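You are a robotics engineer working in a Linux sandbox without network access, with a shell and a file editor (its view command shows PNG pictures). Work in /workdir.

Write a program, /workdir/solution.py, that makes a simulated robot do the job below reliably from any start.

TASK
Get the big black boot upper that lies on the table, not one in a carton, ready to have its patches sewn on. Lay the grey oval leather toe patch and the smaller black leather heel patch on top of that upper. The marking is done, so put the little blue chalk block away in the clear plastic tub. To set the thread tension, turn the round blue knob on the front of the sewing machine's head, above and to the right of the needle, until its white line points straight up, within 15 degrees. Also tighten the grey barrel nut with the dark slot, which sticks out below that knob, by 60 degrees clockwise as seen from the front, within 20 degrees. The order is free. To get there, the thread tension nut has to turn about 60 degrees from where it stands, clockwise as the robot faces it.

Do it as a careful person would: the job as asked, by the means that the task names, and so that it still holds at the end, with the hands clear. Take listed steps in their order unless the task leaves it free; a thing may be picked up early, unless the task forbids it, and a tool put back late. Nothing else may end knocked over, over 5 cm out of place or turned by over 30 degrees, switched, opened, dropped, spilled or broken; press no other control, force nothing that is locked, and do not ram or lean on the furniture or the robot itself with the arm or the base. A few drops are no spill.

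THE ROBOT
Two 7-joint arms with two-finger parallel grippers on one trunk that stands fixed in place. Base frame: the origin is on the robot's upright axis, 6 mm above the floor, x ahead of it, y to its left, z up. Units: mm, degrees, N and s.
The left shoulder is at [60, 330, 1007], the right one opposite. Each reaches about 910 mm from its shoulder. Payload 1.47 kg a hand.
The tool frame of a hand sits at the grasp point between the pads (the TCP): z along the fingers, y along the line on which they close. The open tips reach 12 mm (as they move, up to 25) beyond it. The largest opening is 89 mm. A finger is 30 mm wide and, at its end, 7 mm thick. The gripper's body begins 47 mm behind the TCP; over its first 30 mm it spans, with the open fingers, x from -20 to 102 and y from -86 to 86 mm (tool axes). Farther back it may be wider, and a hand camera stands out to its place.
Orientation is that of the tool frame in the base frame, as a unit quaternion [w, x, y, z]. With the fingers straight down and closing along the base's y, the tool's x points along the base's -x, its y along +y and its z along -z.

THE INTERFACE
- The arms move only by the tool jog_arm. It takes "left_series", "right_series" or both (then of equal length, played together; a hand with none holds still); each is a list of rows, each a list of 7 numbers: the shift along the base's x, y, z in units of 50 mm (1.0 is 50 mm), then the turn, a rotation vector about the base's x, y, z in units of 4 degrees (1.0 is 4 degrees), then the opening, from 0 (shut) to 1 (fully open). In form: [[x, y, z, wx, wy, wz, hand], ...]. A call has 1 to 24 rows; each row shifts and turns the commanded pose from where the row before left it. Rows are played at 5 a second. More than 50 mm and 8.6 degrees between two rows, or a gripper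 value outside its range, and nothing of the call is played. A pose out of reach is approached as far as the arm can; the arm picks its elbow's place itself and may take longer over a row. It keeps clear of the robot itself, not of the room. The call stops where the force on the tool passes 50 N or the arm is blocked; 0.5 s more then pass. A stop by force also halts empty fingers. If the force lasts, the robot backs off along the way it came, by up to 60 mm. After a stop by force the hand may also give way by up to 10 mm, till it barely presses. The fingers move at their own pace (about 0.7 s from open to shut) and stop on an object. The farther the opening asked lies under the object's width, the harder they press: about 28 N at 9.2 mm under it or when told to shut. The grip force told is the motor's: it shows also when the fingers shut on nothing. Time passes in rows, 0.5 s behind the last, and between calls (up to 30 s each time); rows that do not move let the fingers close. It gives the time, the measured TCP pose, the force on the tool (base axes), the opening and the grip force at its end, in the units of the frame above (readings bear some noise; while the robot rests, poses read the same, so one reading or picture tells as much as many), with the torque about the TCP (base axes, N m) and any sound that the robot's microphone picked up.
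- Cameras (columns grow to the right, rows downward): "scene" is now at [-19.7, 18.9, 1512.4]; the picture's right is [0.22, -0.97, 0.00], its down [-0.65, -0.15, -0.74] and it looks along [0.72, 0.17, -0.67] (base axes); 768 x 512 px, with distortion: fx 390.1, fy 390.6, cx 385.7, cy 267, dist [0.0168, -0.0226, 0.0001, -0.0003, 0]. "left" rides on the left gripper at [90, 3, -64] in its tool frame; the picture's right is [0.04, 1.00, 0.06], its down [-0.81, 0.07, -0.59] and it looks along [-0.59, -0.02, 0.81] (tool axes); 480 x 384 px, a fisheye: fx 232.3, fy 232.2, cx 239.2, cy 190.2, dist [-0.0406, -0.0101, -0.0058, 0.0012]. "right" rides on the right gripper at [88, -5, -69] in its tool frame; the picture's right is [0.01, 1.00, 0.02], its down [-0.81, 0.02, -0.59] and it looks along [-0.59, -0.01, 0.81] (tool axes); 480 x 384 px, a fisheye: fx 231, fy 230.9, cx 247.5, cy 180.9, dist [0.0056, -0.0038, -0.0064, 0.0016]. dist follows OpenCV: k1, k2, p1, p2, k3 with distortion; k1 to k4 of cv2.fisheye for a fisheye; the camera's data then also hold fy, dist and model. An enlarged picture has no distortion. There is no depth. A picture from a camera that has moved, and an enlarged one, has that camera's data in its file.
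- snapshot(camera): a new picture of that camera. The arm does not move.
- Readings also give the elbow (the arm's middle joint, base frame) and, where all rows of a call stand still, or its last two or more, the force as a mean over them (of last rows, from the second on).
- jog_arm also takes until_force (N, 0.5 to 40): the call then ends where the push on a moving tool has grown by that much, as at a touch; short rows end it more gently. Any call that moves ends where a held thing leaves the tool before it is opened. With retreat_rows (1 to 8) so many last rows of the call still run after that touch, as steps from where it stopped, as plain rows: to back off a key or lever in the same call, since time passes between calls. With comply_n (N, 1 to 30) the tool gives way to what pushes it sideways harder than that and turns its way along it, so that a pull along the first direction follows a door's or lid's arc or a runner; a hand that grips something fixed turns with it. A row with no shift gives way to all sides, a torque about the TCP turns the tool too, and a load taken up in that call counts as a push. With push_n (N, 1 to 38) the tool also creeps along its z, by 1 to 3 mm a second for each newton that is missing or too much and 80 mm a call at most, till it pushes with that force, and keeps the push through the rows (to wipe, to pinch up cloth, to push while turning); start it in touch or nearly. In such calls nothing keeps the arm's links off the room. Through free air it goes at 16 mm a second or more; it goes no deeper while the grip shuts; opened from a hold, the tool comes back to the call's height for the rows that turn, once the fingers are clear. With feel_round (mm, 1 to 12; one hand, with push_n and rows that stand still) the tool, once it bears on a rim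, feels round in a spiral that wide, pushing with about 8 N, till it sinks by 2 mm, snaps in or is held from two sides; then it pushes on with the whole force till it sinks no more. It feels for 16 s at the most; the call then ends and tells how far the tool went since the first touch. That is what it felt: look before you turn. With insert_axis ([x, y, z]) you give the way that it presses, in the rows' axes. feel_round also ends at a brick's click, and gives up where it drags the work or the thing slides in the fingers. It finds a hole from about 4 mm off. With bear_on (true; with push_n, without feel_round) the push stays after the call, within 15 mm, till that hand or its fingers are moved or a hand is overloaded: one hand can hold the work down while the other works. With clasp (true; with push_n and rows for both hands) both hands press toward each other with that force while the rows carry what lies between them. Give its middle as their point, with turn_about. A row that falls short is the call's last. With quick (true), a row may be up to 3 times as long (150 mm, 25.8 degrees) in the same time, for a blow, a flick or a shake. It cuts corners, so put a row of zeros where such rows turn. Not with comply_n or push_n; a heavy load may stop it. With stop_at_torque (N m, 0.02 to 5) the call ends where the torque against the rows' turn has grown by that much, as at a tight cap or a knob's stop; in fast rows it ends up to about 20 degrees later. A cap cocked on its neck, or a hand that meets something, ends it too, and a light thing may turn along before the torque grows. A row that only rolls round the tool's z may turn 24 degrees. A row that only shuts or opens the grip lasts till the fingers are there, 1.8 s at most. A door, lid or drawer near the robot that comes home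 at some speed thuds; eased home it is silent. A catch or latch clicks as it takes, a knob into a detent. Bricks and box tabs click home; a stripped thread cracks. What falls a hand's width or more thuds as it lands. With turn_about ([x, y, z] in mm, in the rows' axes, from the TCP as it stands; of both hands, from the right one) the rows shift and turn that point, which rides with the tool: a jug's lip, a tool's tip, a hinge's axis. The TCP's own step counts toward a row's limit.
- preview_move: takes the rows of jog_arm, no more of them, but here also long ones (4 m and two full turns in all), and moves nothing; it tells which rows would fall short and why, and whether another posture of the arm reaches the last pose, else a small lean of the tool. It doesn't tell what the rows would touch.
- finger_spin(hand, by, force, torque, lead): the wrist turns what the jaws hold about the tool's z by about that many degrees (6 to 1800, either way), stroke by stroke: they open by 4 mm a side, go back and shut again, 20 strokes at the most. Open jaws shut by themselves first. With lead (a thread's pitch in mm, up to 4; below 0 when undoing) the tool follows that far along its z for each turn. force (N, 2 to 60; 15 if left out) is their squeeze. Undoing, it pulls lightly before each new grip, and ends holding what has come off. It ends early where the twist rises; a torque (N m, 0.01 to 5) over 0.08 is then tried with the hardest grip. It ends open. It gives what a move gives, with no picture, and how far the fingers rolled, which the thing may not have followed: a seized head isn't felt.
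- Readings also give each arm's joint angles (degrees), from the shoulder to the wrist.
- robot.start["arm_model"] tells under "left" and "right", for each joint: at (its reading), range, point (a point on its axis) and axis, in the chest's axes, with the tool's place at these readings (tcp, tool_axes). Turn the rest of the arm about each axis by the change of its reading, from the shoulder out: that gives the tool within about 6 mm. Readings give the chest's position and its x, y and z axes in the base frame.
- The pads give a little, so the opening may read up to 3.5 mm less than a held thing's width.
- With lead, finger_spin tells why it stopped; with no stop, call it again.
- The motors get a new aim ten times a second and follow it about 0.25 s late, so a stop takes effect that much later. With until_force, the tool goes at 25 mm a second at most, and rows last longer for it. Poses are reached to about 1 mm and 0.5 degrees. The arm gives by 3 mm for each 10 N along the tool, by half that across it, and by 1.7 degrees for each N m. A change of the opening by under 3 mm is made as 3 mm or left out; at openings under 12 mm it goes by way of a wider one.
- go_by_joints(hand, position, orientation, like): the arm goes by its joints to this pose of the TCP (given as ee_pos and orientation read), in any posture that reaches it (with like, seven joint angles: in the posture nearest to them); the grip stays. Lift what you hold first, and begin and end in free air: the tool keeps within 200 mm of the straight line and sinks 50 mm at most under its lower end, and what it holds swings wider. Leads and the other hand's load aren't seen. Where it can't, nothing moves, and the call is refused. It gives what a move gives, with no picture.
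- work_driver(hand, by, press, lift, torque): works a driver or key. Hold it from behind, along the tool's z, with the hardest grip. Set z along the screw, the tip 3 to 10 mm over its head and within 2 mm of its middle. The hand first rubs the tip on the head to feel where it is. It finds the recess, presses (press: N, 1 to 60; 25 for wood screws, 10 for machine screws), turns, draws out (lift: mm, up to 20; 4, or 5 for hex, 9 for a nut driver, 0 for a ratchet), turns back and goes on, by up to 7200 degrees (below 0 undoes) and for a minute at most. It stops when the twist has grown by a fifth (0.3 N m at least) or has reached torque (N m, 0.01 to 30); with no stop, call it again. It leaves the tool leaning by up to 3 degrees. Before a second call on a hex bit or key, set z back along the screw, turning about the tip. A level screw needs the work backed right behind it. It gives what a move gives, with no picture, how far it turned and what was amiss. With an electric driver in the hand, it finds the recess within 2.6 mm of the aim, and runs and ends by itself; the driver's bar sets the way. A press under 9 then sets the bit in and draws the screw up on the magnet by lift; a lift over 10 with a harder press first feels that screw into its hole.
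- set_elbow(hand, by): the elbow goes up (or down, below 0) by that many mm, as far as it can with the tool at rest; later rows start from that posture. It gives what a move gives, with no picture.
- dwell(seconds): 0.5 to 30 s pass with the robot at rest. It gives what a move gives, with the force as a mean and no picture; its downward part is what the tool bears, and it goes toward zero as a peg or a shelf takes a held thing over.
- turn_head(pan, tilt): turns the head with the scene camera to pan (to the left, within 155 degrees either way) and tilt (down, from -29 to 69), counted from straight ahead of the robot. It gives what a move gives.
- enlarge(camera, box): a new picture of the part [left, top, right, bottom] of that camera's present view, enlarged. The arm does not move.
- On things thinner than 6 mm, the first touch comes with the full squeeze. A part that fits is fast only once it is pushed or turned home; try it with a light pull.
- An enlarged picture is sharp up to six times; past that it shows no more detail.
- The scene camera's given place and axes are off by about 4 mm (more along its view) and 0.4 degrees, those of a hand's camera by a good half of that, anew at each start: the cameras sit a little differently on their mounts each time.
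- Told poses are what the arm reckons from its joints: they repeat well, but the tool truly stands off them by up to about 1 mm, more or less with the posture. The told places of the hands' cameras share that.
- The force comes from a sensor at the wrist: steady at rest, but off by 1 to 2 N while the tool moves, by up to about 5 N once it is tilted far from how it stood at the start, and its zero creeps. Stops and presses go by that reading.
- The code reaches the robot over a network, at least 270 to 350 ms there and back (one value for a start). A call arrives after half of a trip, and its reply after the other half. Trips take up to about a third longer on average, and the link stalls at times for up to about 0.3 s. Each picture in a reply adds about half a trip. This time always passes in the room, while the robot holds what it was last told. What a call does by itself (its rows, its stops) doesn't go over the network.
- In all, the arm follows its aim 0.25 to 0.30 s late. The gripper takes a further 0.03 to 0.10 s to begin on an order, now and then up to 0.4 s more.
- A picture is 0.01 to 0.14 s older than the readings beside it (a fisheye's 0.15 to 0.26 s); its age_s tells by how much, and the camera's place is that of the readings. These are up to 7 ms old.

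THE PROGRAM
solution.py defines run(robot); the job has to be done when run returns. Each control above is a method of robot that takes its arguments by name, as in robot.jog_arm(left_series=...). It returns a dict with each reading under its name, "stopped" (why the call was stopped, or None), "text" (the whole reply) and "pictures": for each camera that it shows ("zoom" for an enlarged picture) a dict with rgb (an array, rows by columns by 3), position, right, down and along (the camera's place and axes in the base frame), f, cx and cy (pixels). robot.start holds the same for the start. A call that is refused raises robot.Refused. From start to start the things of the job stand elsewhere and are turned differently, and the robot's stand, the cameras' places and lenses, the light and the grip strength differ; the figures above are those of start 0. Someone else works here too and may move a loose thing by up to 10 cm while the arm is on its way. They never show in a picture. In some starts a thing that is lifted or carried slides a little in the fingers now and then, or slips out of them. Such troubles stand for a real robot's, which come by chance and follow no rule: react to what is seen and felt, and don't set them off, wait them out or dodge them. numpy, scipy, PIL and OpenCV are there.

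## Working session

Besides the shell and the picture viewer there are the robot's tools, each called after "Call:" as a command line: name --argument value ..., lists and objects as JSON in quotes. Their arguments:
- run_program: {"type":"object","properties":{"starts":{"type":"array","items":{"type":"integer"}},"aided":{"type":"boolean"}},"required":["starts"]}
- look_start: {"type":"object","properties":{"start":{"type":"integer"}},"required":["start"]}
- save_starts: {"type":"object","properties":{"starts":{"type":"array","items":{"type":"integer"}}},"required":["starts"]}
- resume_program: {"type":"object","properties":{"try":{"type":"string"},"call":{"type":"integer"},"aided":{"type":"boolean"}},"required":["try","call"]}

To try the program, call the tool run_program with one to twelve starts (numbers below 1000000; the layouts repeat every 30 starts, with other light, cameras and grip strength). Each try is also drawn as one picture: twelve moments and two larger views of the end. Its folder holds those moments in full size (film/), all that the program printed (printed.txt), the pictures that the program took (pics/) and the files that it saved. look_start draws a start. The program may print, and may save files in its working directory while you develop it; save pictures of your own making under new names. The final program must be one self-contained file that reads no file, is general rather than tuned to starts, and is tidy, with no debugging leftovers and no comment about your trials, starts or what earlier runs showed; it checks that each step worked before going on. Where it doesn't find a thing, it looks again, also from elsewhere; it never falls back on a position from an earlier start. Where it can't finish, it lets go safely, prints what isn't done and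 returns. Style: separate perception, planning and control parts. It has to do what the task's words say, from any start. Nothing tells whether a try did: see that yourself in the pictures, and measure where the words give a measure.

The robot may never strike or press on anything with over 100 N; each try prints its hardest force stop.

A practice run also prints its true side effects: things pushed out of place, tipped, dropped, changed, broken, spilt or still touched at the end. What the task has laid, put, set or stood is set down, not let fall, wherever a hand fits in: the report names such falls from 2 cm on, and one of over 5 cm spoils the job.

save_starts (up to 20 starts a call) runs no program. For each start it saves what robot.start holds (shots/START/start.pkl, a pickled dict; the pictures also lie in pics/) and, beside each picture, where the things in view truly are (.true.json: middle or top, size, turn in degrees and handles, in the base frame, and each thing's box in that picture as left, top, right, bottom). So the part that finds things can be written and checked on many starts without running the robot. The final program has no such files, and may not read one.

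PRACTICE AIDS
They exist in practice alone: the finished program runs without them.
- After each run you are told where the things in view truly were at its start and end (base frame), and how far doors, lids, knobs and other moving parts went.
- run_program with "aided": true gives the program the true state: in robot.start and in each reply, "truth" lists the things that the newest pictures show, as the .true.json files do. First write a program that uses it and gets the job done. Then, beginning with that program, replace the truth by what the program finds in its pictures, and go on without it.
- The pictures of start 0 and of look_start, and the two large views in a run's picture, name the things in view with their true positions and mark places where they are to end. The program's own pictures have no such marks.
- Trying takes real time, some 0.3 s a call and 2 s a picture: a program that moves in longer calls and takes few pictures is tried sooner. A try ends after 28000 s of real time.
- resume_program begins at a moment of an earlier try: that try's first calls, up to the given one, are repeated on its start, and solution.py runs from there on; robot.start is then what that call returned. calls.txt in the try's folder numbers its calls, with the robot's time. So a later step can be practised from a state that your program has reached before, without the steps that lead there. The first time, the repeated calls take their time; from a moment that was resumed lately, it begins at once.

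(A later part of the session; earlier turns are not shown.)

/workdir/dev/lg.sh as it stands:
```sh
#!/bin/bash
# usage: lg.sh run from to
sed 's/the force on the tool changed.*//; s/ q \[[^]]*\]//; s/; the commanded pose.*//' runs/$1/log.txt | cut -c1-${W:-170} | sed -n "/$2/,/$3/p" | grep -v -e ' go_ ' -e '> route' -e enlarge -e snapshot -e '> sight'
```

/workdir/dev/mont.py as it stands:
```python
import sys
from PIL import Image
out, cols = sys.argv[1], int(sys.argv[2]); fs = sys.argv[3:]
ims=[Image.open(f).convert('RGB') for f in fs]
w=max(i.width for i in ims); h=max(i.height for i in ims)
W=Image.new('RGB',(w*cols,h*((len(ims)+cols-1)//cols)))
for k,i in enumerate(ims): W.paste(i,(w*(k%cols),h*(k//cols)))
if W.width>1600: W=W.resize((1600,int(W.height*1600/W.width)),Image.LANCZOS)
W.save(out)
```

Call:
run_program --starts '[1,2,3,10,15]' --aided true

```text
start 1: the program ran to its end; ended at 3 s after 2 calls; force stops 0; side effects: none; picture: runs/017_start1/film.png
truly, at the start (base frame, mm): grey toe patch middle [559.0, -280.0, 767.0], its own corners [[529.0, -325.0, 767.0], [595.0, -321.0, 767.0], [579.0, -236.0, 767.0], [534.0, -239.0, 767.0]], 100% lying open; boot upper at the machine middle [692.0, 158.0, 784.0], its own corners [[462.0, 218.0, 711.0], [452.0, -33.0, 725.0], [942.0, 90.0, 770.0], [824.0, 299.0, 766.0]], 93% lying open; black heel patch middle [563.0, -130.0, 767.0], its own corners [[532.0, -173.0, 767.0], [592.0, -174.0, 767.0], [586.0, -88.0, 767.0], [542.0, -86.0, 767.0]], 100% lying open; blue chalk holder middle [620.0, 472.0, 780.0], turned -24.0 degrees; clear tub middle [863.0, 483.0, 803.0], turned 84.0 degrees; blue pre-tension knob middle [657.0, -55.0, 1134.0], turned to -70.0 degrees (shut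 -90.0, open 90.0); thread tension nut middle [659.0, -8.0, 1062.0], turned to 0.0 degrees (shut -90.0, open 90.0); counter reset key middle [657.0, -276.0, 1126.0], slid to -0.0 (shut 0.0, open 2.0); back-tack key middle [656.0, -312.0, 1126.0], slid to -0.0 (shut 0.0, open 2.0); half-stitch key middle [684.0, 7.0, 1038.0], slid to -0.0 (shut 0.0, open 2.0); large stitch key middle [684.0, 7.0, 1018.0], slid to -0.0 (shut 0.0, open 2.0)
truly, at the end (base frame, mm): grey toe patch middle [559.0, -280.0, 767.0], its own corners [[529.0, -325.0, 767.0], [595.0, -321.0, 767.0], [579.0, -236.0, 767.0], [534.0, -239.0, 767.0]], 100% lying open; boot upper at the machine middle [692.0, 158.0, 784.0], its own corners [[462.0, 218.0, 711.0], [452.0, -33.0, 725.0], [942.0, 90.0, 770.0], [824.0, 299.0, 766.0]], 93% lying open; black heel patch middle [563.0, -130.0, 767.0], its own corners [[532.0, -173.0, 767.0], [592.0, -174.0, 767.0], [586.0, -88.0, 767.0], [542.0, -86.0, 767.0]], 100% lying open; blue chalk holder middle [620.0, 472.0, 780.0], turned -24.0 degrees; clear tub middle [863.0, 483.0, 803.0], turned 84.0 degrees; blue pre-tension knob middle [657.0, -55.0, 1134.0], turned to -70.0 degrees (shut -90.0, open 90.0); thread tension nut middle [659.0, -8.0, 1062.0], turned to 0.0 degrees (shut -90.0, open 90.0); counter reset key middle [657.0, -276.0, 1126.0], slid to -0.0 (shut 0.0, open 2.0); back-tack key middle [656.0, -312.0, 1126.0], slid to -0.0 (shut 0.0, open 2.0); half-stitch key middle [684.0, 7.0, 1038.0], slid to -0.0 (shut 0.0, open 2.0); large stitch key middle [684.0, 7.0, 1018.0], slid to -0.0 (shut 0.0, open 2.0)
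truly, parts that move: blue pre-tension knob turns from -90 (shut) to 90 (open) degrees: -70 at the start, -70 to -70 on the way, -70 at the end; thread tension nut turns from -90 (shut) to 90 (open) degrees: 0 at the start, 0 to 0 on the way, 0 at the end; counter reset key slides from 0 (shut) to 2 (open) mm: -0 at the start, -0 to -0 on the way, -0 at the end; back-tack key slides from 0 (shut) to 2 (open) mm: -0 at the start, -0 to -0 on the way, -0 at the end; half-stitch key slides from 0 (shut) to 2 (open) mm: -0 at the start, -0 to -0 on the way, -0 at the end; large stitch key slides from 0 (shut) to 2 (open) mm: -0 at the start, -0 to -0 on the way, -0 at the end
Nothing of the job is done: the left hand fell short of its aim.

start 2: the program ran to its end; ended at 11 s after 5 calls; force stops 0; side effects: none; picture: runs/017_start2/film.png
truly, at the start (base frame, mm): grey toe patch middle [605.0, 260.0, 769.0], its own corners [[617.0, 207.0, 769.0], [659.0, 259.0, 769.0], [586.0, 304.0, 769.0], [558.0, 269.0, 769.0]], 100% lying open; boot upper at the machine middle [373.0, 654.0, 786.0], its own corners [[173.0, 526.0, 713.0], [351.0, 348.0, 727.0], [592.0, 792.0, 772.0], [358.0, 847.0, 769.0]], 93% lying open; black heel patch middle [497.0, 364.0, 769.0], its own corners [[508.0, 313.0, 769.0], [549.0, 355.0, 769.0], [481.0, 410.0, 769.0], [451.0, 379.0, 769.0]], 100% lying open; blue chalk holder middle [273.0, 926.0, 782.0], turned 21.0 degrees; clear tub middle [136.0, 904.0, 807.0], turned -6.0 degrees; blue pre-tension knob middle [505.0, 484.0, 1136.0], turned to -70.0 degrees (shut -90.0, open 90.0); thread tension nut middle [473.0, 518.0, 1064.0], turned to 0.0 degrees (shut -90.0, open 90.0); needle lamp key middle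 [492.0, 533.0, 1038.0], slid to -0.0 (shut 0.0, open 2.0); large stitch key middle [479.0, 546.0, 1021.0], slid to -0.0 (shut 0.0, open 2.0); counter reset key middle [668.0, 335.0, 1128.0], slid to -0.0 (shut 0.0, open 2.0); back-tack key middle [694.0, 310.0, 1128.0], slid to -0.0 (shut 0.0, open 2.0); power switch middle [720.0, 281.0, 1130.0], turned to 12.0 degrees (shut -12.0, open 12.0); needle bar middle [471.0, 591.0, 1015.0], slid to -0.0 (shut 0.0, open 28.0)
truly, at the end (base frame, mm): grey toe patch middle [605.0, 260.0, 769.0], its own corners [[617.0, 207.0, 769.0], [659.0, 259.0, 769.0], [586.0, 304.0, 769.0], [558.0, 269.0, 769.0]], 100% lying open; boot upper at the machine middle [373.0, 654.0, 786.0], its own corners [[173.0, 526.0, 713.0], [351.0, 348.0, 727.0], [592.0, 792.0, 772.0], [358.0, 847.0, 769.0]], 93% lying open; black heel patch middle [497.0, 364.0, 769.0], its own corners [[508.0, 313.0, 769.0], [549.0, 355.0, 769.0], [481.0, 410.0, 769.0], [451.0, 379.0, 769.0]], 100% lying open; blue chalk holder middle [273.0, 926.0, 782.0], turned 21.0 degrees; clear tub middle [136.0, 904.0, 807.0], turned -6.0 degrees; blue pre-tension knob middle [505.0, 484.0, 1136.0], turned to -70.0 degrees (shut -90.0, open 90.0); thread tension nut middle [473.0, 518.0, 1064.0], turned to 0.0 degrees (shut -90.0, open 90.0); counter reset key middle [668.0, 335.0, 1128.0], slid to -0.0 (shut 0.0, open 2.0); back-tack key middle [694.0, 310.0, 1128.0], slid to -0.0 (shut 0.0, open 2.0); power switch middle [720.0, 281.0, 1130.0], turned to 12.0 degrees (shut -12.0, open 12.0)
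truly, parts that move: blue pre-tension knob turns from -90 (shut) to 90 (open) degrees: -70 at the start, -70 to -70 on the way, -70 at the end; thread tension nut turns from -90 (shut) to 90 (open) degrees: 0 at the start, 0 to 0 on the way, 0 at the end; needle lamp key slides from 0 (shut) to 2 (open) mm: -0 at the start, -0 to -0 on the way, -0 at the end; large stitch key slides from 0 (shut) to 2 (open) mm: -0 at the start, -0 to -0 on the way, -0 at the end; counter reset key slides from 0 (shut) to 2 (open) mm: -0 at the start, -0 to -0 on the way, -0 at the end; back-tack key slides from 0 (shut) to 2 (open) mm: -0 at the start, -0 to -0 on the way, -0 at the end; power switch turns from -12 (shut) to 12 (open) degrees: 12 at the start, 12 to 12 on the way, 12 at the end; needle bar slides from 0 (shut) to 28 (open) mm: -0 at the start, -0 to -0 on the way, -0 at the end
Nothing of the job is done: the right hand fell short of its aim.

start 3: the program ran to its end; ended at 258 s after 142 calls; force stops 0; side effects: none; picture: runs/017_start3/film.png
truly, at the start (base frame, mm): grey toe patch middle [631.0, -245.0, 759.0], its own corners [[605.0, -293.0, 759.0], [670.0, -282.0, 759.0], [646.0, -200.0, 759.0], [602.0, -207.0, 759.0]], 100% lying open; boot upper at the machine middle [718.0, 204.0, 776.0], its own corners [[483.0, 240.0, 704.0], [499.0, -11.0, 718.0], [974.0, 161.0, 763.0], [836.0, 358.0, 759.0]], 93% lying open; black heel patch middle [619.0, -96.0, 759.0], its own corners [[593.0, -141.0, 759.0], [652.0, -137.0, 759.0], [638.0, -51.0, 759.0], [594.0, -54.0, 759.0]], 100% lying open; blue chalk holder middle [681.0, 472.0, 772.0], turned 45.0 degrees; clear tub middle [808.0, 523.0, 796.0], turned -2.0 degrees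; blue pre-tension knob middle [705.0, -11.0, 1126.0], turned to -70.0 degrees (shut -90.0, open 90.0); thread tension nut middle [703.0, 35.0, 1055.0], turned to 0.0 degrees (shut -90.0, open 90.0)
truly, at the end (base frame, mm): grey toe patch middle [626.0, 160.0, 791.0], its own corners [[605.0, 111.0, 783.0], [669.0, 127.0, 788.0], [637.0, 206.0, 797.0], [594.0, 195.0, 788.0]], 100% lying open; boot upper at the machine middle [713.0, 207.0, 774.0], its own corners [[479.0, 248.0, 701.0], [496.0, -3.0, 707.0], [968.0, 161.0, 759.0], [833.0, 359.0, 759.0]], 92% lying open; black heel patch middle [712.0, 202.0, 799.0], its own corners [[681.0, 161.0, 790.0], [740.0, 161.0, 781.0], [736.0, 243.0, 810.0], [692.0, 244.0, 813.0]], 100% lying open; blue chalk holder middle [822.0, 527.0, 776.0], turned 14.0 degrees; clear tub middle [809.0, 523.0, 796.0], turned -2.0 degrees; blue pre-tension knob middle [705.0, -11.0, 1126.0], turned to -0.3 degrees (shut -90.0, open 90.0); thread tension nut middle [703.0, 35.0, 1055.0], turned to 59.9 degrees (shut -90.0, open 90.0)
truly, parts that move: blue pre-tension knob turns from -90 (shut) to 90 (open) degrees: -70 at the start, -70 to -0.3 on the way, -0.3 at the end; thread tension nut turns from -90 (shut) to 90 (open) degrees: 0 at the start, 0 to 59.9 on the way, 59.9 at the end; thread take-up slides from 0 (shut) to 45 (open) mm: -0 at the start, -0 to -0 on the way, -0 at the end; half-stitch key slides from 0 (shut) to 2 (open) mm: -0 at the start, -0 to -0 on the way, -0 at the end; large stitch key slides from 0 (shut) to 2 (open) mm: -0 at the start, -0 to -0 on the way, -0 at the end; needle bar slides from 0 (shut) to 28 (open) mm: -0 at the start, -0 to -0 on the way, -0 at the end; presser bar slides from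 0 (shut) to 12 (open) mm: -0 at the start, -0 to -0 on the way, -0 at the end; counter reset key slides from 0 (shut) to 2 (open) mm: -0 at the start, -0 to -0 on the way, -0 at the end

start 10: the program ran to its end; ended at 651 s after 386 calls; force stops 0; side effects: tub tipped; tub was pushed out of place; tub was dropped, not set down; picture: runs/017_start10/film.png
truly, at the start (base frame, mm): grey toe patch middle [484.0, -438.0, 753.0], its own corners [[457.0, -485.0, 753.0], [523.0, -476.0, 753.0], [500.0, -393.0, 753.0], [456.0, -399.0, 753.0]], 100% lying open; boot upper at the machine middle [581.0, 9.0, 770.0], its own corners [[347.0, 51.0, 698.0], [357.0, -200.0, 712.0], [836.0, -39.0, 757.0], [702.0, 160.0, 753.0]], 93% lying open; black heel patch middle [476.0, -288.0, 753.0], its own corners [[448.0, -333.0, 753.0], [508.0, -330.0, 753.0], [495.0, -244.0, 753.0], [452.0, -246.0, 753.0]], 100% lying open; blue chalk holder middle [652.0, 299.0, 767.0], turned -136.0 degrees; clear tub middle [863.0, 373.0, 792.0], turned -1.0 degrees; blue pre-tension knob middle [563.0, -205.0, 1120.0], turned to -70.0 degrees (shut -90.0, open 90.0); thread tension nut middle [562.0, -159.0, 1049.0], turned to 0.0 degrees (shut -90.0, open 90.0); counter reset key middle [581.0, -426.0, 1112.0], slid to -0.0 (shut 0.0, open 2.0); large stitch key middle [586.0, -142.0, 1005.0], slid to -0.0 (shut 0.0, open 2.0); back-tack key middle [583.0, -462.0, 1112.0], slid to -0.0 (shut 0.0, open 2.0); power switch middle [582.0, -501.0, 1115.0], turned to 12.0 degrees (shut -12.0, open 12.0); presser bar middle [615.0, -86.0, 979.0], slid to -0.0 (shut 0.0, open 12.0); foot lifter lever middle [681.0, -40.0, 1062.0], turned to 0.0 degrees (shut 0.0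, open 60.0); stitch length dial middle [596.0, -457.0, 1012.0], turned to 0.0 degrees (shut -60.0, open 60.0); roller foot middle [610.0, -81.0, 949.0], turned to -0.0 degrees (shut 0.0, open 360.0)
truly, at the end (base frame, mm): grey toe patch middle [475.0, -16.0, 783.0], its own corners [[492.0, -66.0, 779.0], [528.0, -11.0, 789.0], [452.0, 27.0, 782.0], [429.0, -10.0, 771.0]], 100% lying open; boot upper at the machine middle [557.0, 13.0, 763.0], its own corners [[347.0, 61.0, 666.0], [350.0, -189.0, 673.0], [808.0, -40.0, 754.0], [678.0, 162.0, 753.0]], 89% lying open; black heel patch middle [544.0, 30.0, 798.0], its own corners [[518.0, -15.0, 786.0], [577.0, -10.0, 789.0], [562.0, 73.0, 806.0], [518.0, 70.0, 803.0]], 100% lying open; blue pre-tension knob middle [563.0, -205.0, 1120.0], turned to -70.0 degrees (shut -90.0, open 90.0); thread tension nut middle [562.0, -159.0, 1049.0], turned to 65.3 degrees (shut -90.0, open 90.0)
truly, parts that move: blue pre-tension knob turns from -90 (shut) to 90 (open) degrees: -70 at the start, -70 to -70 on the way, -70 at the end; thread tension nut turns from -90 (shut) to 90 (open) degrees: 0 at the start, 0 to 90 on the way, 65.3 at the end; counter reset key slides from 0 (shut) to 2 (open) mm: -0 at the start, -0 to -0 on the way, -0 at the end; large stitch key slides from 0 (shut) to 2 (open) mm: -0 at the start, -0 to -0 on the way, -0 at the end; back-tack key slides from 0 (shut) to 2 (open) mm: -0 at the start, -0 to -0 on the way, -0 at the end; power switch turns from -12 (shut) to 12 (open) degrees: 12 at the start, 12 to 12 on the way, 12 at the end; presser bar slides from 0 (shut) to 12 (open) mm: -0 at the start, -0 to -0 on the way, -0 at the end; foot lifter lever turns from 0 (shut) to 60 (open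) degrees: 0 at the start, 0 to 0 on the way, 0 at the end
RETRY turning the blue knob's line straight up its mark is not to be seen
RETRY turning the blue knob's line straight up its mark is not to be seen
RETRY turning the blue knob's line straight up its mark is not to be seen
RETRY turning the blue knob's line straight up its mark is not to be seen
RETRY turning the blue knob's line straight up its mark is not to be seen
RETRY turning the blue knob's line straight up its mark is not to be seen
RETRY turning the blue knob's line straight up its mark is not to be seen
RETRY turning the blue knob's line straight up its mark is not to be seen
Not done: turning the blue knob's line straight up (its mark is not to be seen).
RETRY tightening the tension nut it is still 46 degrees off
RETRY putting the chalk into the tub the chalk is no longer where it was
RETRY putting the chalk into the tub the chalk lies beside the tub
RETRY putting the chalk into the tub the tub is not to be seen
RETRY putting the chalk into the tub stopped in row 4 (left hand): the arm was blocked; the commanded pose is now the measured one
RETRY putting the chalk into the tub the tub is not to be seen
RETRY putting the chalk into the tub the chalk is no longer where it was
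RETRY putting the chalk into the tub the chalk is not to be seen
RETRY putting the chalk into the tub the chalk is not to be seen
Not done: putting the chalk into the tub (the chalk is not to be seen).

start 15: the program ran to its end; ended at 2 s after 2 calls; force stops 0; side effects: none; picture: runs/017_start15/film.png
truly, at the start (base frame, mm): grey toe patch middle [567.0, 312.0, 751.0], its own corners [[584.0, 260.0, 751.0], [621.0, 316.0, 751.0], [543.0, 354.0, 751.0], [519.0, 316.0, 751.0]], 100% lying open; boot upper at the machine middle [294.0, 679.0, 768.0], its own corners [[109.0, 530.0, 696.0], [305.0, 373.0, 709.0], [498.0, 839.0, 755.0], [259.0, 870.0, 751.0]], 93% lying open; black heel patch middle [449.0, 404.0, 751.0], its own corners [[464.0, 354.0, 751.0], [501.0, 401.0, 751.0], [428.0, 448.0, 751.0], [401.0, 414.0, 751.0]], 100% lying open; blue chalk holder middle [57.0, 736.0, 764.0], turned 152.0 degrees; clear tub middle [163.0, 1066.0, 788.0], turned -75.0 degrees; blue pre-tension knob middle [444.0, 525.0, 1118.0], turned to -70.0 degrees (shut -90.0, open 90.0); thread tension nut middle [408.0, 554.0, 1047.0], turned to 0.0 degrees (shut -90.0, open 90.0)
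truly, at the end (base frame, mm): grey toe patch middle [567.0, 312.0, 751.0], its own corners [[584.0, 260.0, 751.0], [621.0, 316.0, 751.0], [543.0, 354.0, 751.0], [519.0, 316.0, 751.0]], 100% lying open; boot upper at the machine middle [294.0, 679.0, 768.0], its own corners [[109.0, 530.0, 696.0], [305.0, 373.0, 709.0], [498.0, 839.0, 755.0], [259.0, 870.0, 751.0]], 93% lying open; black heel patch middle [449.0, 404.0, 751.0], its own corners [[464.0, 354.0, 751.0], [501.0, 401.0, 751.0], [428.0, 448.0, 751.0], [401.0, 414.0, 751.0]], 100% lying open; blue chalk holder middle [57.0, 736.0, 764.0], turned 152.0 degrees; clear tub middle [163.0, 1066.0, 788.0], turned -75.0 degrees; blue pre-tension knob middle [444.0, 525.0, 1118.0], turned to -70.0 degrees (shut -90.0, open 90.0); thread tension nut middle [408.0, 554.0, 1047.0], turned to 0.0 degrees (shut -90.0, open 90.0)
truly, parts that move: blue pre-tension knob turns from -90 (shut) to 90 (open) degrees: -70 at the start, -70 to -70 on the way, -70 at the end; thread tension nut turns from -90 (shut) to 90 (open) degrees: 0 at the start, 0 to 0 on the way, 0 at the end
Nothing of the job is done: the left hand fell short of its aim.
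```

```bash
cd /workdir; head -3 runs/017_start1/log.txt | cut -c1-300; W=150 dev/lg.sh 017_start10 'Not done: turning' 'not to be seen' | grep -v -e '> measure' -e '> stroke' | cut -c1-150 | grep -e read_nut -e 'TRUE' -e find_ -e plan_chalk -e 'jog l' -e PRINT | sed -n '1,200p' | awk '/plan_chalk_grip/{c++} c==0&&/jog/{next} {print}' | head -80
```

```text
1 t=1 jog l [ 279.8  155.8 1377. ] F [0.1, 0.1, 0.2] w 88.8 q [  46    8  -13   24    3  148 -143]  left hand out of reach, approached as far as the arm can: row 3 (row 3: the arm is stretched; short by 18.0 mm and 0.0 degrees)
2 t=2 jog l [ 279.9  156.  1376.5] F [0.4, 0.2, 0.3] w 88.8 q [  46    8  -13   24    3  148 -144]  left hand out of reach, approached as far as the arm can: row 1 (row 1: the arm is stretched; short by 17.0 mm and 0.0 degrees)
PRINT Nothing of the job is done: the left hand fell short of its aim.
PRINT Not done: turning the blue knob's line straight up (its mark is not to be seen).
     TRUE thread tension nut [-21.4  50.2 303.4] {'now': 59.1} 
     TRUE thread tension nut [-21.4  50.2 303.4] {'now': 90.0} 
PRINT RETRY tightening the tension nut it is still 46 degrees off
     TRUE thread tension nut [-21.4  50.2 303.4] {'now': 65.3} 
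  > find_chalk Chalk([ 96.4 504.   13.3] h43 [26.5 16.  26.5]) (0.2s) 
  > find_tub Tub([200.9 232.2] 0.853) (0.6s) {'tub': np.float32(0.7883686)}
  > find_chalk Chalk([ 94.6 502.9  14.4] h41 [28.8 17.4 28.8]) (0.1s) 
  > find_tub None (0.3s) {'tub': np.float32(0.4256341)}
  > find_chalk Chalk([ 93.7 502.6  13.4] h38 [26.8 16.2 26.8]) (0.2s) 
  > find_tub Tub([194.7 257.5] 0.970) (0.5s) {'tub': np.float32(0.71421087)}
  > find_chalk Chalk([ 92.5 501.6  14.4] h41 [28.8 17.4 28.8]) (0.1s) 
  > find_tub Tub([199.6 256. ] 0.960) (0.2s) {'tub': np.float32(0.62370485)}
  > plan_chalk_grip Plan(left q[ 3. 29.  0. 93. -0. 59. 47.] Pose([ 92.5 501.6 135. ] z[ 0.  0. -1.] x[0.76 0.65 0.  ]) .. Pose([ 92.5 501.6  39.4] z[
128 t=214 jog l [ 92.4 501.8 135.2] F [-0.1, -0.2, 0.0] w 41.3  
129 t=216 jog l [ 92.6 501.5  84.5] F [0.1, -0.1, -0.1] w 41.3  
     TRUE blue chalk holder [134.5 458.1  21.4] {'yaw': -136.0, 'tilt': 0} 
     TRUE blue chalk holder [138.3 453.9  21.4] {'yaw': -137.0, 'tilt': 0} 
  > find_chalk None (0.1s) 
132 t=219 jog l [ 93.  501.9 134.4] F [-0.2, 0.1, -0.2] w 41.3  
PRINT RETRY putting the chalk into the tub the chalk is no longer where it was
134 t=222 jog l [-79.9 499.9 330.3] F [0.3, -1.0, -0.5] w 88.8  
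  > find_chalk Chalk([145.  453.3  13.2] h39 [26.4 15.9 26.4]) (0.2s) 
  > find_tub Tub([192.9 236.8] 0.916) (0.6s) {'tub': np.float32(0.74778)}
  > find_chalk Chalk([143.1 452.4  14.4] h39 [28.8 17.4 28.8]) (0.1s) 
  > find_tub Tub([194.2 237.1] 0.927) (0.3s) {'tub': np.float32(0.5702331)}
  > plan_chalk_grip Plan(left q[ 7. 41.  0. 73. -0. 66. 49.] Pose([143.1 452.4 135. ] z[ 0.  0. -1.] x[0.78 0.63 0.  ]) .. Pose([143.1 452.4  39.4] z[
141 t=230 jog l [142.5 453.  135.2] F [0.1, -0.1, -0.2] w 41.3  
142 t=232 jog l [143.2 452.   84.8] F [0.0, 0.0, -0.4] w 41.3  
  > find_chalk Chalk([134.9 450.9  14.9] h39 [29.9 18.  29.9]) (0.1s) 
145 t=236 jog l [135.5 450.9  38.8] F [-0.1, -0.2, -0.1] w 41.3 {'until_force': 4.0} 
146 t=238 jog l [135.5 451.   39. ] F [0.0, -0.3, 0.0] w 17.9  
147 t=240 jog l [135.  451.2 135. ] F [0.0, 0.1, -0.5] w 17.9  
     TRUE blue chalk holder [138.3 453.9 117.4] {'yaw': -139.0, 'tilt': 0} 
  > plan_chalk_release [[Pose([190.7 238.4 129.4] z[ 0.23 -0.11 -0.97] x[ 0.87 -0.41  0.26])], [Pose([190.7 238.4 129.4] z[ 0.23 -0.11 -0.97] x[ 0.87 
148 t=243 jog l [190.5 238.3 128.9] F [0.0, -0.3, -0.6] w 17.6  
     TRUE blue chalk holder [197.7 233.8 113.4] {'yaw': 157.0, 'tilt': 15} 
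  > find_tub None (0.3s) {'tub': np.float32(0.43333054)}
  > find_tub Tub([224.8 207.4] 0.937) (0.6s) {'tub': np.float32(0.6367503)}
  > plan_chalk_release [[Pose([217.8 210.4 130.1] z[ 0.38 -0.19 -0.91] x[ 0.81 -0.4   0.42])], [Pose([217.8 210.4 130.1] z[ 0.38 -0.19 -0.91] x[ 0.81 
150 t=246 jog l [218.2 211.  129.7] F [0.1, -0.4, -0.5] w 17.6  
     TRUE blue chalk holder [228.4 205.3 116.4] {'yaw': 156.0, 'tilt': 25} 
     TRUE blue chalk holder [227.4 205.3 116.4] {'yaw': 156.0, 'tilt': 25} 
  > find_tub Tub([226.5 205. ] 0.965) (0.3s) {'tub': np.float32(0.60567576)}
152 t=252 jog l [228.5 203.   55. ] F [0.3, -0.8, 0.4] w 17.6 {'until_force': 3.0} 
     TRUE boot upper at the machine [  4.7 218.1  21.4] {'lies_open': 0.95} 
     TRUE blue chalk holder [238.  196.8  41.4] {'yaw': 157.0, 'tilt': 25} 
154 t=254 jog l [228.5 203.1  55.3] F [0.4, -0.6, 0.4] w 24.3  
     TRUE boot upper at the machine [  4.7 218.1  22.4] {'lies_open': 0.95} 
     TRUE blue chalk holder [286.2 179.5  21.4] {'yaw': 166.0, 'tilt': 0} 
155 t=257 jog l [219.1 207.4 129.1] F [0.4, -0.7, -0.7] w 24.8  
     TRUE boot upper at the machine [  2.7 218.2  23.4] {'lies_open': 0.92} 
158 t=263 jog l [-79.8 499.9 330.3] F [0.4, -1.0, -0.3] w 88.8  
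  > find_chalk Chalk([297.4 171.8  12.9] h-14 [25.8 15.6 25.8]) (0.2s) 
  > find_tub Tub([316.5 570.1] 1.069) (0.5s) {'tub': np.float32(0.66472507)}
  > find_chalk Chalk([294.4 171.8  14.4] h164 [28.7 17.3 28.7]) (0.1s) 
  > find_tub Tub([315.7 568.5] 1.080) (0.2s) {'tub': np.float32(0.6663629)}
PRINT RETRY putting the chalk into the tub the chalk lies beside the tub
164 t=268 jog l [-79.9 499.8 330.2] F [0.4, -1.0, -0.7] w 88.8  
  > find_chalk Chalk([297.4 171.9  12.9] h-15 [25.8 15.5 25.8]) (0.2s) 
  > find_tub Tub([315.1 569.7] 1.044) (0.5s) {'tub': np.float32(0.66468215)}
  > find_chalk Chalk([294.5 172.3  14.4] h-16 [28.7 17.3 28.7]) (0.1s) 
  > find_tub Tub([315.3 569. ] 1.071) (0.2s) {'tub': np.float32(0.6663512)}
  > plan_chalk_grip Plan(left q[ 28.  41.   0.  89.  84.   0. -84.] Pose([172.9 246.5 135. ] z[ 0.65 -0.4  -0.64] x[ 0.55 -0.33  0.77]) .. Pose([278.2
171 t=278 jog l [172.3 246.  134.6] F [-0.1, -1.5, -0.4] w 41.6  
172 t=280 jog l [249.1 200.4  60.3] F [-0.4, -1.2, -0.4] w 41.6  
  > find_chalk Chalk([289.2 179.7  14.4] h164 [28.8 17.4 28.8]) (0.1s) 
175 t=284 jog l [273.6 190.7  34.7] F [-1.5, -0.5, 2.7] w 41.9 {'until_force': 4.0} 
     TRUE boot upper at the machine [  2.7 218.2  22.4] {'lies_open': 0.93} 
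176 t=286 jog l [274.7 192.   35.3] F [0.7, 0.4, 3.1] w 17.6  
     TRUE blue chalk holder [289.3 182.3  21.4] {'yaw': 151.0, 'tilt': 1} 
177 t=288 jog l [170.6 252.6 131.9] F [-0.3, -1.1, -0.8] w 17.6  
     TRUE boot upper at the machine [-13.1 222.   19.4] {'lies_open': 0.9} 
     TRUE blue chalk holder [185.1 242.4 118.4] {'yaw': 151.0, 'tilt': 1} 
178 t=290 jog l [173.5 253.6 134.6] F [-0.2, -1.4, -0.6] w 17.6  
     TRUE blue chalk holder [187.2 243.3 121.4] {'yaw': 151.0, 'tilt': 1} 
  > plan_chalk_release [[Pose([310.9 572.  143.6] z[ 0.5   0.   -0.87] x[0.87 0.01 0.5 ])], [Pose([310.9 572.  143.6] z[ 0.5   0.   -0.87] x[0.87 0.01
179 t=293 jog l [310.6 572.6 143.4] F [0.5, -0.6, -0.4] w 17.6  
     TRUE blue chalk holder [322.2 572.2 124.4] {'yaw': -177.0, 'tilt': 20} 
  > find_tub None (0.3s) {'tub': np.float32(0.54622275)}
```

```bash
cd /workdir && ls runs/017_start10/pics | grep zoom.png | head -24 | tr '\n' ' '; f=$(ls runs/017_start10/pics/*zoom.png); python3 dev/mont.py /tmp/m.png 4 $(echo "$f" | sed -n '2,3p;10,15p'); python3 -c "
import cv2; i=cv2.imread('/tmp/m.png'); cv2.imwrite('/tmp/m.png',cv2.resize(i,None,fx=.8,fy=.8,interpolation=cv2.INTER_AREA))"
```

```text
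014_zoom.png 024_zoom.png 029_zoom.png 035_zoom.png 041_zoom.png 047_zoom.png 053_zoom.png 059_zoom.png 065_zoom.png 072_zoom.png 076_zoom.png 091_zoom.png 102_zoom.png 113_zoom.png 119_zoom.png 123_zoom.png 137_zoom.png 144_zoom.png 146_zoom.png 151_zoom.png 153_zoom.png 159_zoom.png 166_zoom.png 168_zoom.png 
```

View /tmp/m.png

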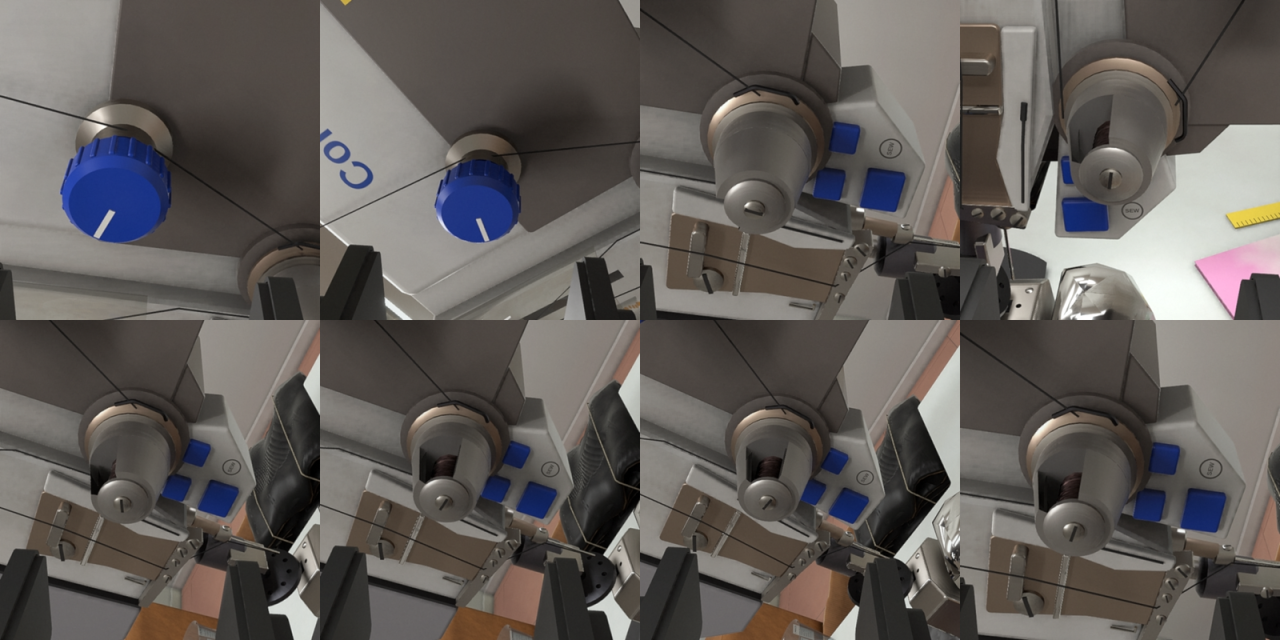

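```bash
cd /workdir && W=190 dev/lg.sh 017_start10 '^179 ' 'chalk is no longer' | grep -v -e '> find_chalk' | head -24; sed -n '/^179 /,/blocked/p' runs/017_start10/log.txt | grep 'jog l' | cut -c1-250 | tail -4; grep -m1 'TRUE clear' runs/017_start10/log.txt; ls runs/017_start10/pics | grep png | sed -n '36,75p' | tr '\n' ' '
```

```text
179 t=293 jog l [310.6 572.6 143.4] F [0.5, -0.6, -0.4] w 17.6  
     TRUE blue chalk holder [322.2 572.2 124.4] {'yaw': -177.0, 'tilt': 20} 
  > find_tub None (0.3s) {'tub': np.float32(0.54622275)}
  > find_tub Tub([304.2 562.9] 0.989) (0.5s) {'tub': np.float32(0.62985533)}
  > plan_chalk_release [[Pose([300.1 565.9 138.7] z[ 0.42  0.   -0.91] x[0.91 0.   0.42])], [Pose([300.1 565.9 138.7] z[ 0.42  0.   -0.91] x[0.91 0.   0.42]), Pose([300.1 565.9 116.7] z[ 0.4
181 t=296 jog l [300.6 565.5 139. ] F [0.5, -0.2, -0.4] w 17.6  
     TRUE blue chalk holder [310.9 564.7 119.4] {'yaw': -178.0, 'tilt': 25} 
  > find_tub Tub([303.1 563. ] 0.983) (0.3s) {'tub': np.float32(0.62347597)}
  > carry_to_tub [Pose([299.  566.  138.7] z[ 0.42  0.   -0.91] x[0.91 0.   0.42]), Pose([299.  566.  116.7] z[ 0.42  0.   -0.91] x[0.91 0.   0.42]), Pose([299.  566.   86.7] z[ 0.42  0.   -
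183 t=302 jog l [309.  566.2  59.5] F [0.1, -0.8, 1.0] w 17.6 {'until_force': 3.0} 
     TRUE blue chalk holder [318.9 565.3  39.4] {'yaw': -178.0, 'tilt': 25} 
     TRUE blue chalk holder [319.  566.3  39.4] {'yaw': -178.0, 'tilt': 25} 
185 t=304 jog l [309.  566.4  61.1] F [1.3, -0.5, 3.6] w 24.3  
     TRUE blue chalk holder [313.8 563.6  25.4] {'yaw': -171.0, 'tilt': 0} 
186 t=307 jog l [299.1 566.1 135.7] F [0.5, -0.3, -0.6] w 24.8  
     TRUE blue chalk holder [311.8 563.7  25.4] {'yaw': -172.0, 'tilt': 0} 
     TRUE clear tub [302.9 566.1  46.4] {'yaw': -1.0, 'tilt': 0} 
187 t=309 jog l [298.8 566.  138.6] F [0.3, -0.4, -0.6] w 24.8  
  > plan_overview Plan(left q[  8. -37.   0. 147. -12.  33.  18.] Pose([-80. 500. 330.] z[ 0.62  0.   -0.79] x[0.79 0.   0.62]) .. Pose([-80. 500. 330.] z[ 0.62  0.   -0.79] x[0.79 0.   0.62
189 t=313 jog l [-80.3 500.  329.3] F [0.2, -0.7, -0.5] w 88.3  
  > find_tub Tub([164.6 253.4] 0.975) (0.6s) {'tub': np.float32(0.5744676)}
  > find_tub None (0.3s) {'tub': np.float32(0.41000322)}
  > plan_overview Plan(left q[ -5. -19.   0. 134.   3.  26.  -4.] Pose([ 10. 580. 330.] z[ 0.62  0.   -0.79] x[0.79 0.   0.62]) .. Pose([ 10. 580. 330.] z[ 0.62  0.   -0.79] x[0.79 0.   0.62
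196 t=320 jog l [ 10.6 579.2 329.7] F [0.5, -0.8, -0.4] w 88.3  
220 t=357 jog l [-78.9 501.1 330.3] F [0.2, -0.7, -0.2] w 88.3 q [  8 -37  -1 147 -12  33  18]  
227 t=364 jog l [ 10.1 580.3 330.1] F [0.4, -0.9, -0.4] w 88.3 q [ -5 -19   0 134   3  26  -4]  
234 t=372 jog l [251.7 556.8 136.2] F [0.4, -0.5, -0.5] w 40.8 q [-1 42 -2 82 -6 26 11]  
235 t=375 jog l [295.4 559.7 112.7] F [-0.8, -0.7, 3.7] w 40.0 q [-1 53 -1 68 -5 26 10]  stops so far: 1 | stopped in row 4 (left hand): the arm was blocked; the commanded pose is now the measured one
     TRUE clear tub [305.  567.   46.4] {'yaw': -1.0, 'tilt': 0} 
136_left.png 137_zoom.png 141_left.png 143_left.png 144_zoom.png 145_left.png 146_zoom.png 149_left.png 150_left.png 151_zoom.png 152_left.png 153_zoom.png 158_left.png 159_zoom.png 164_left.png 165_left.png 166_zoom.png 167_left.png 168_zoom.png 172_left.png 173_zoom.png 179_left.png 181_left.png 184_left.png 190_left.png 191_left.png 192_zoom.png 193_left.png 195_zoom.png 197_left.png 198_left.png 199_zoom.png 200_left.png 201_zoom.png 205_left.png 207_zoom.png 213_left.png 216_left.png 218_left.png 225_left.png 
```

```bash
cd /workdir && python3 dev/mont.py /tmp/m.png 3 runs/017_start10/pics/{141_left,149_left,195_zoom,216_left,218_left,225_left}.png
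```

```text
(no output)
```

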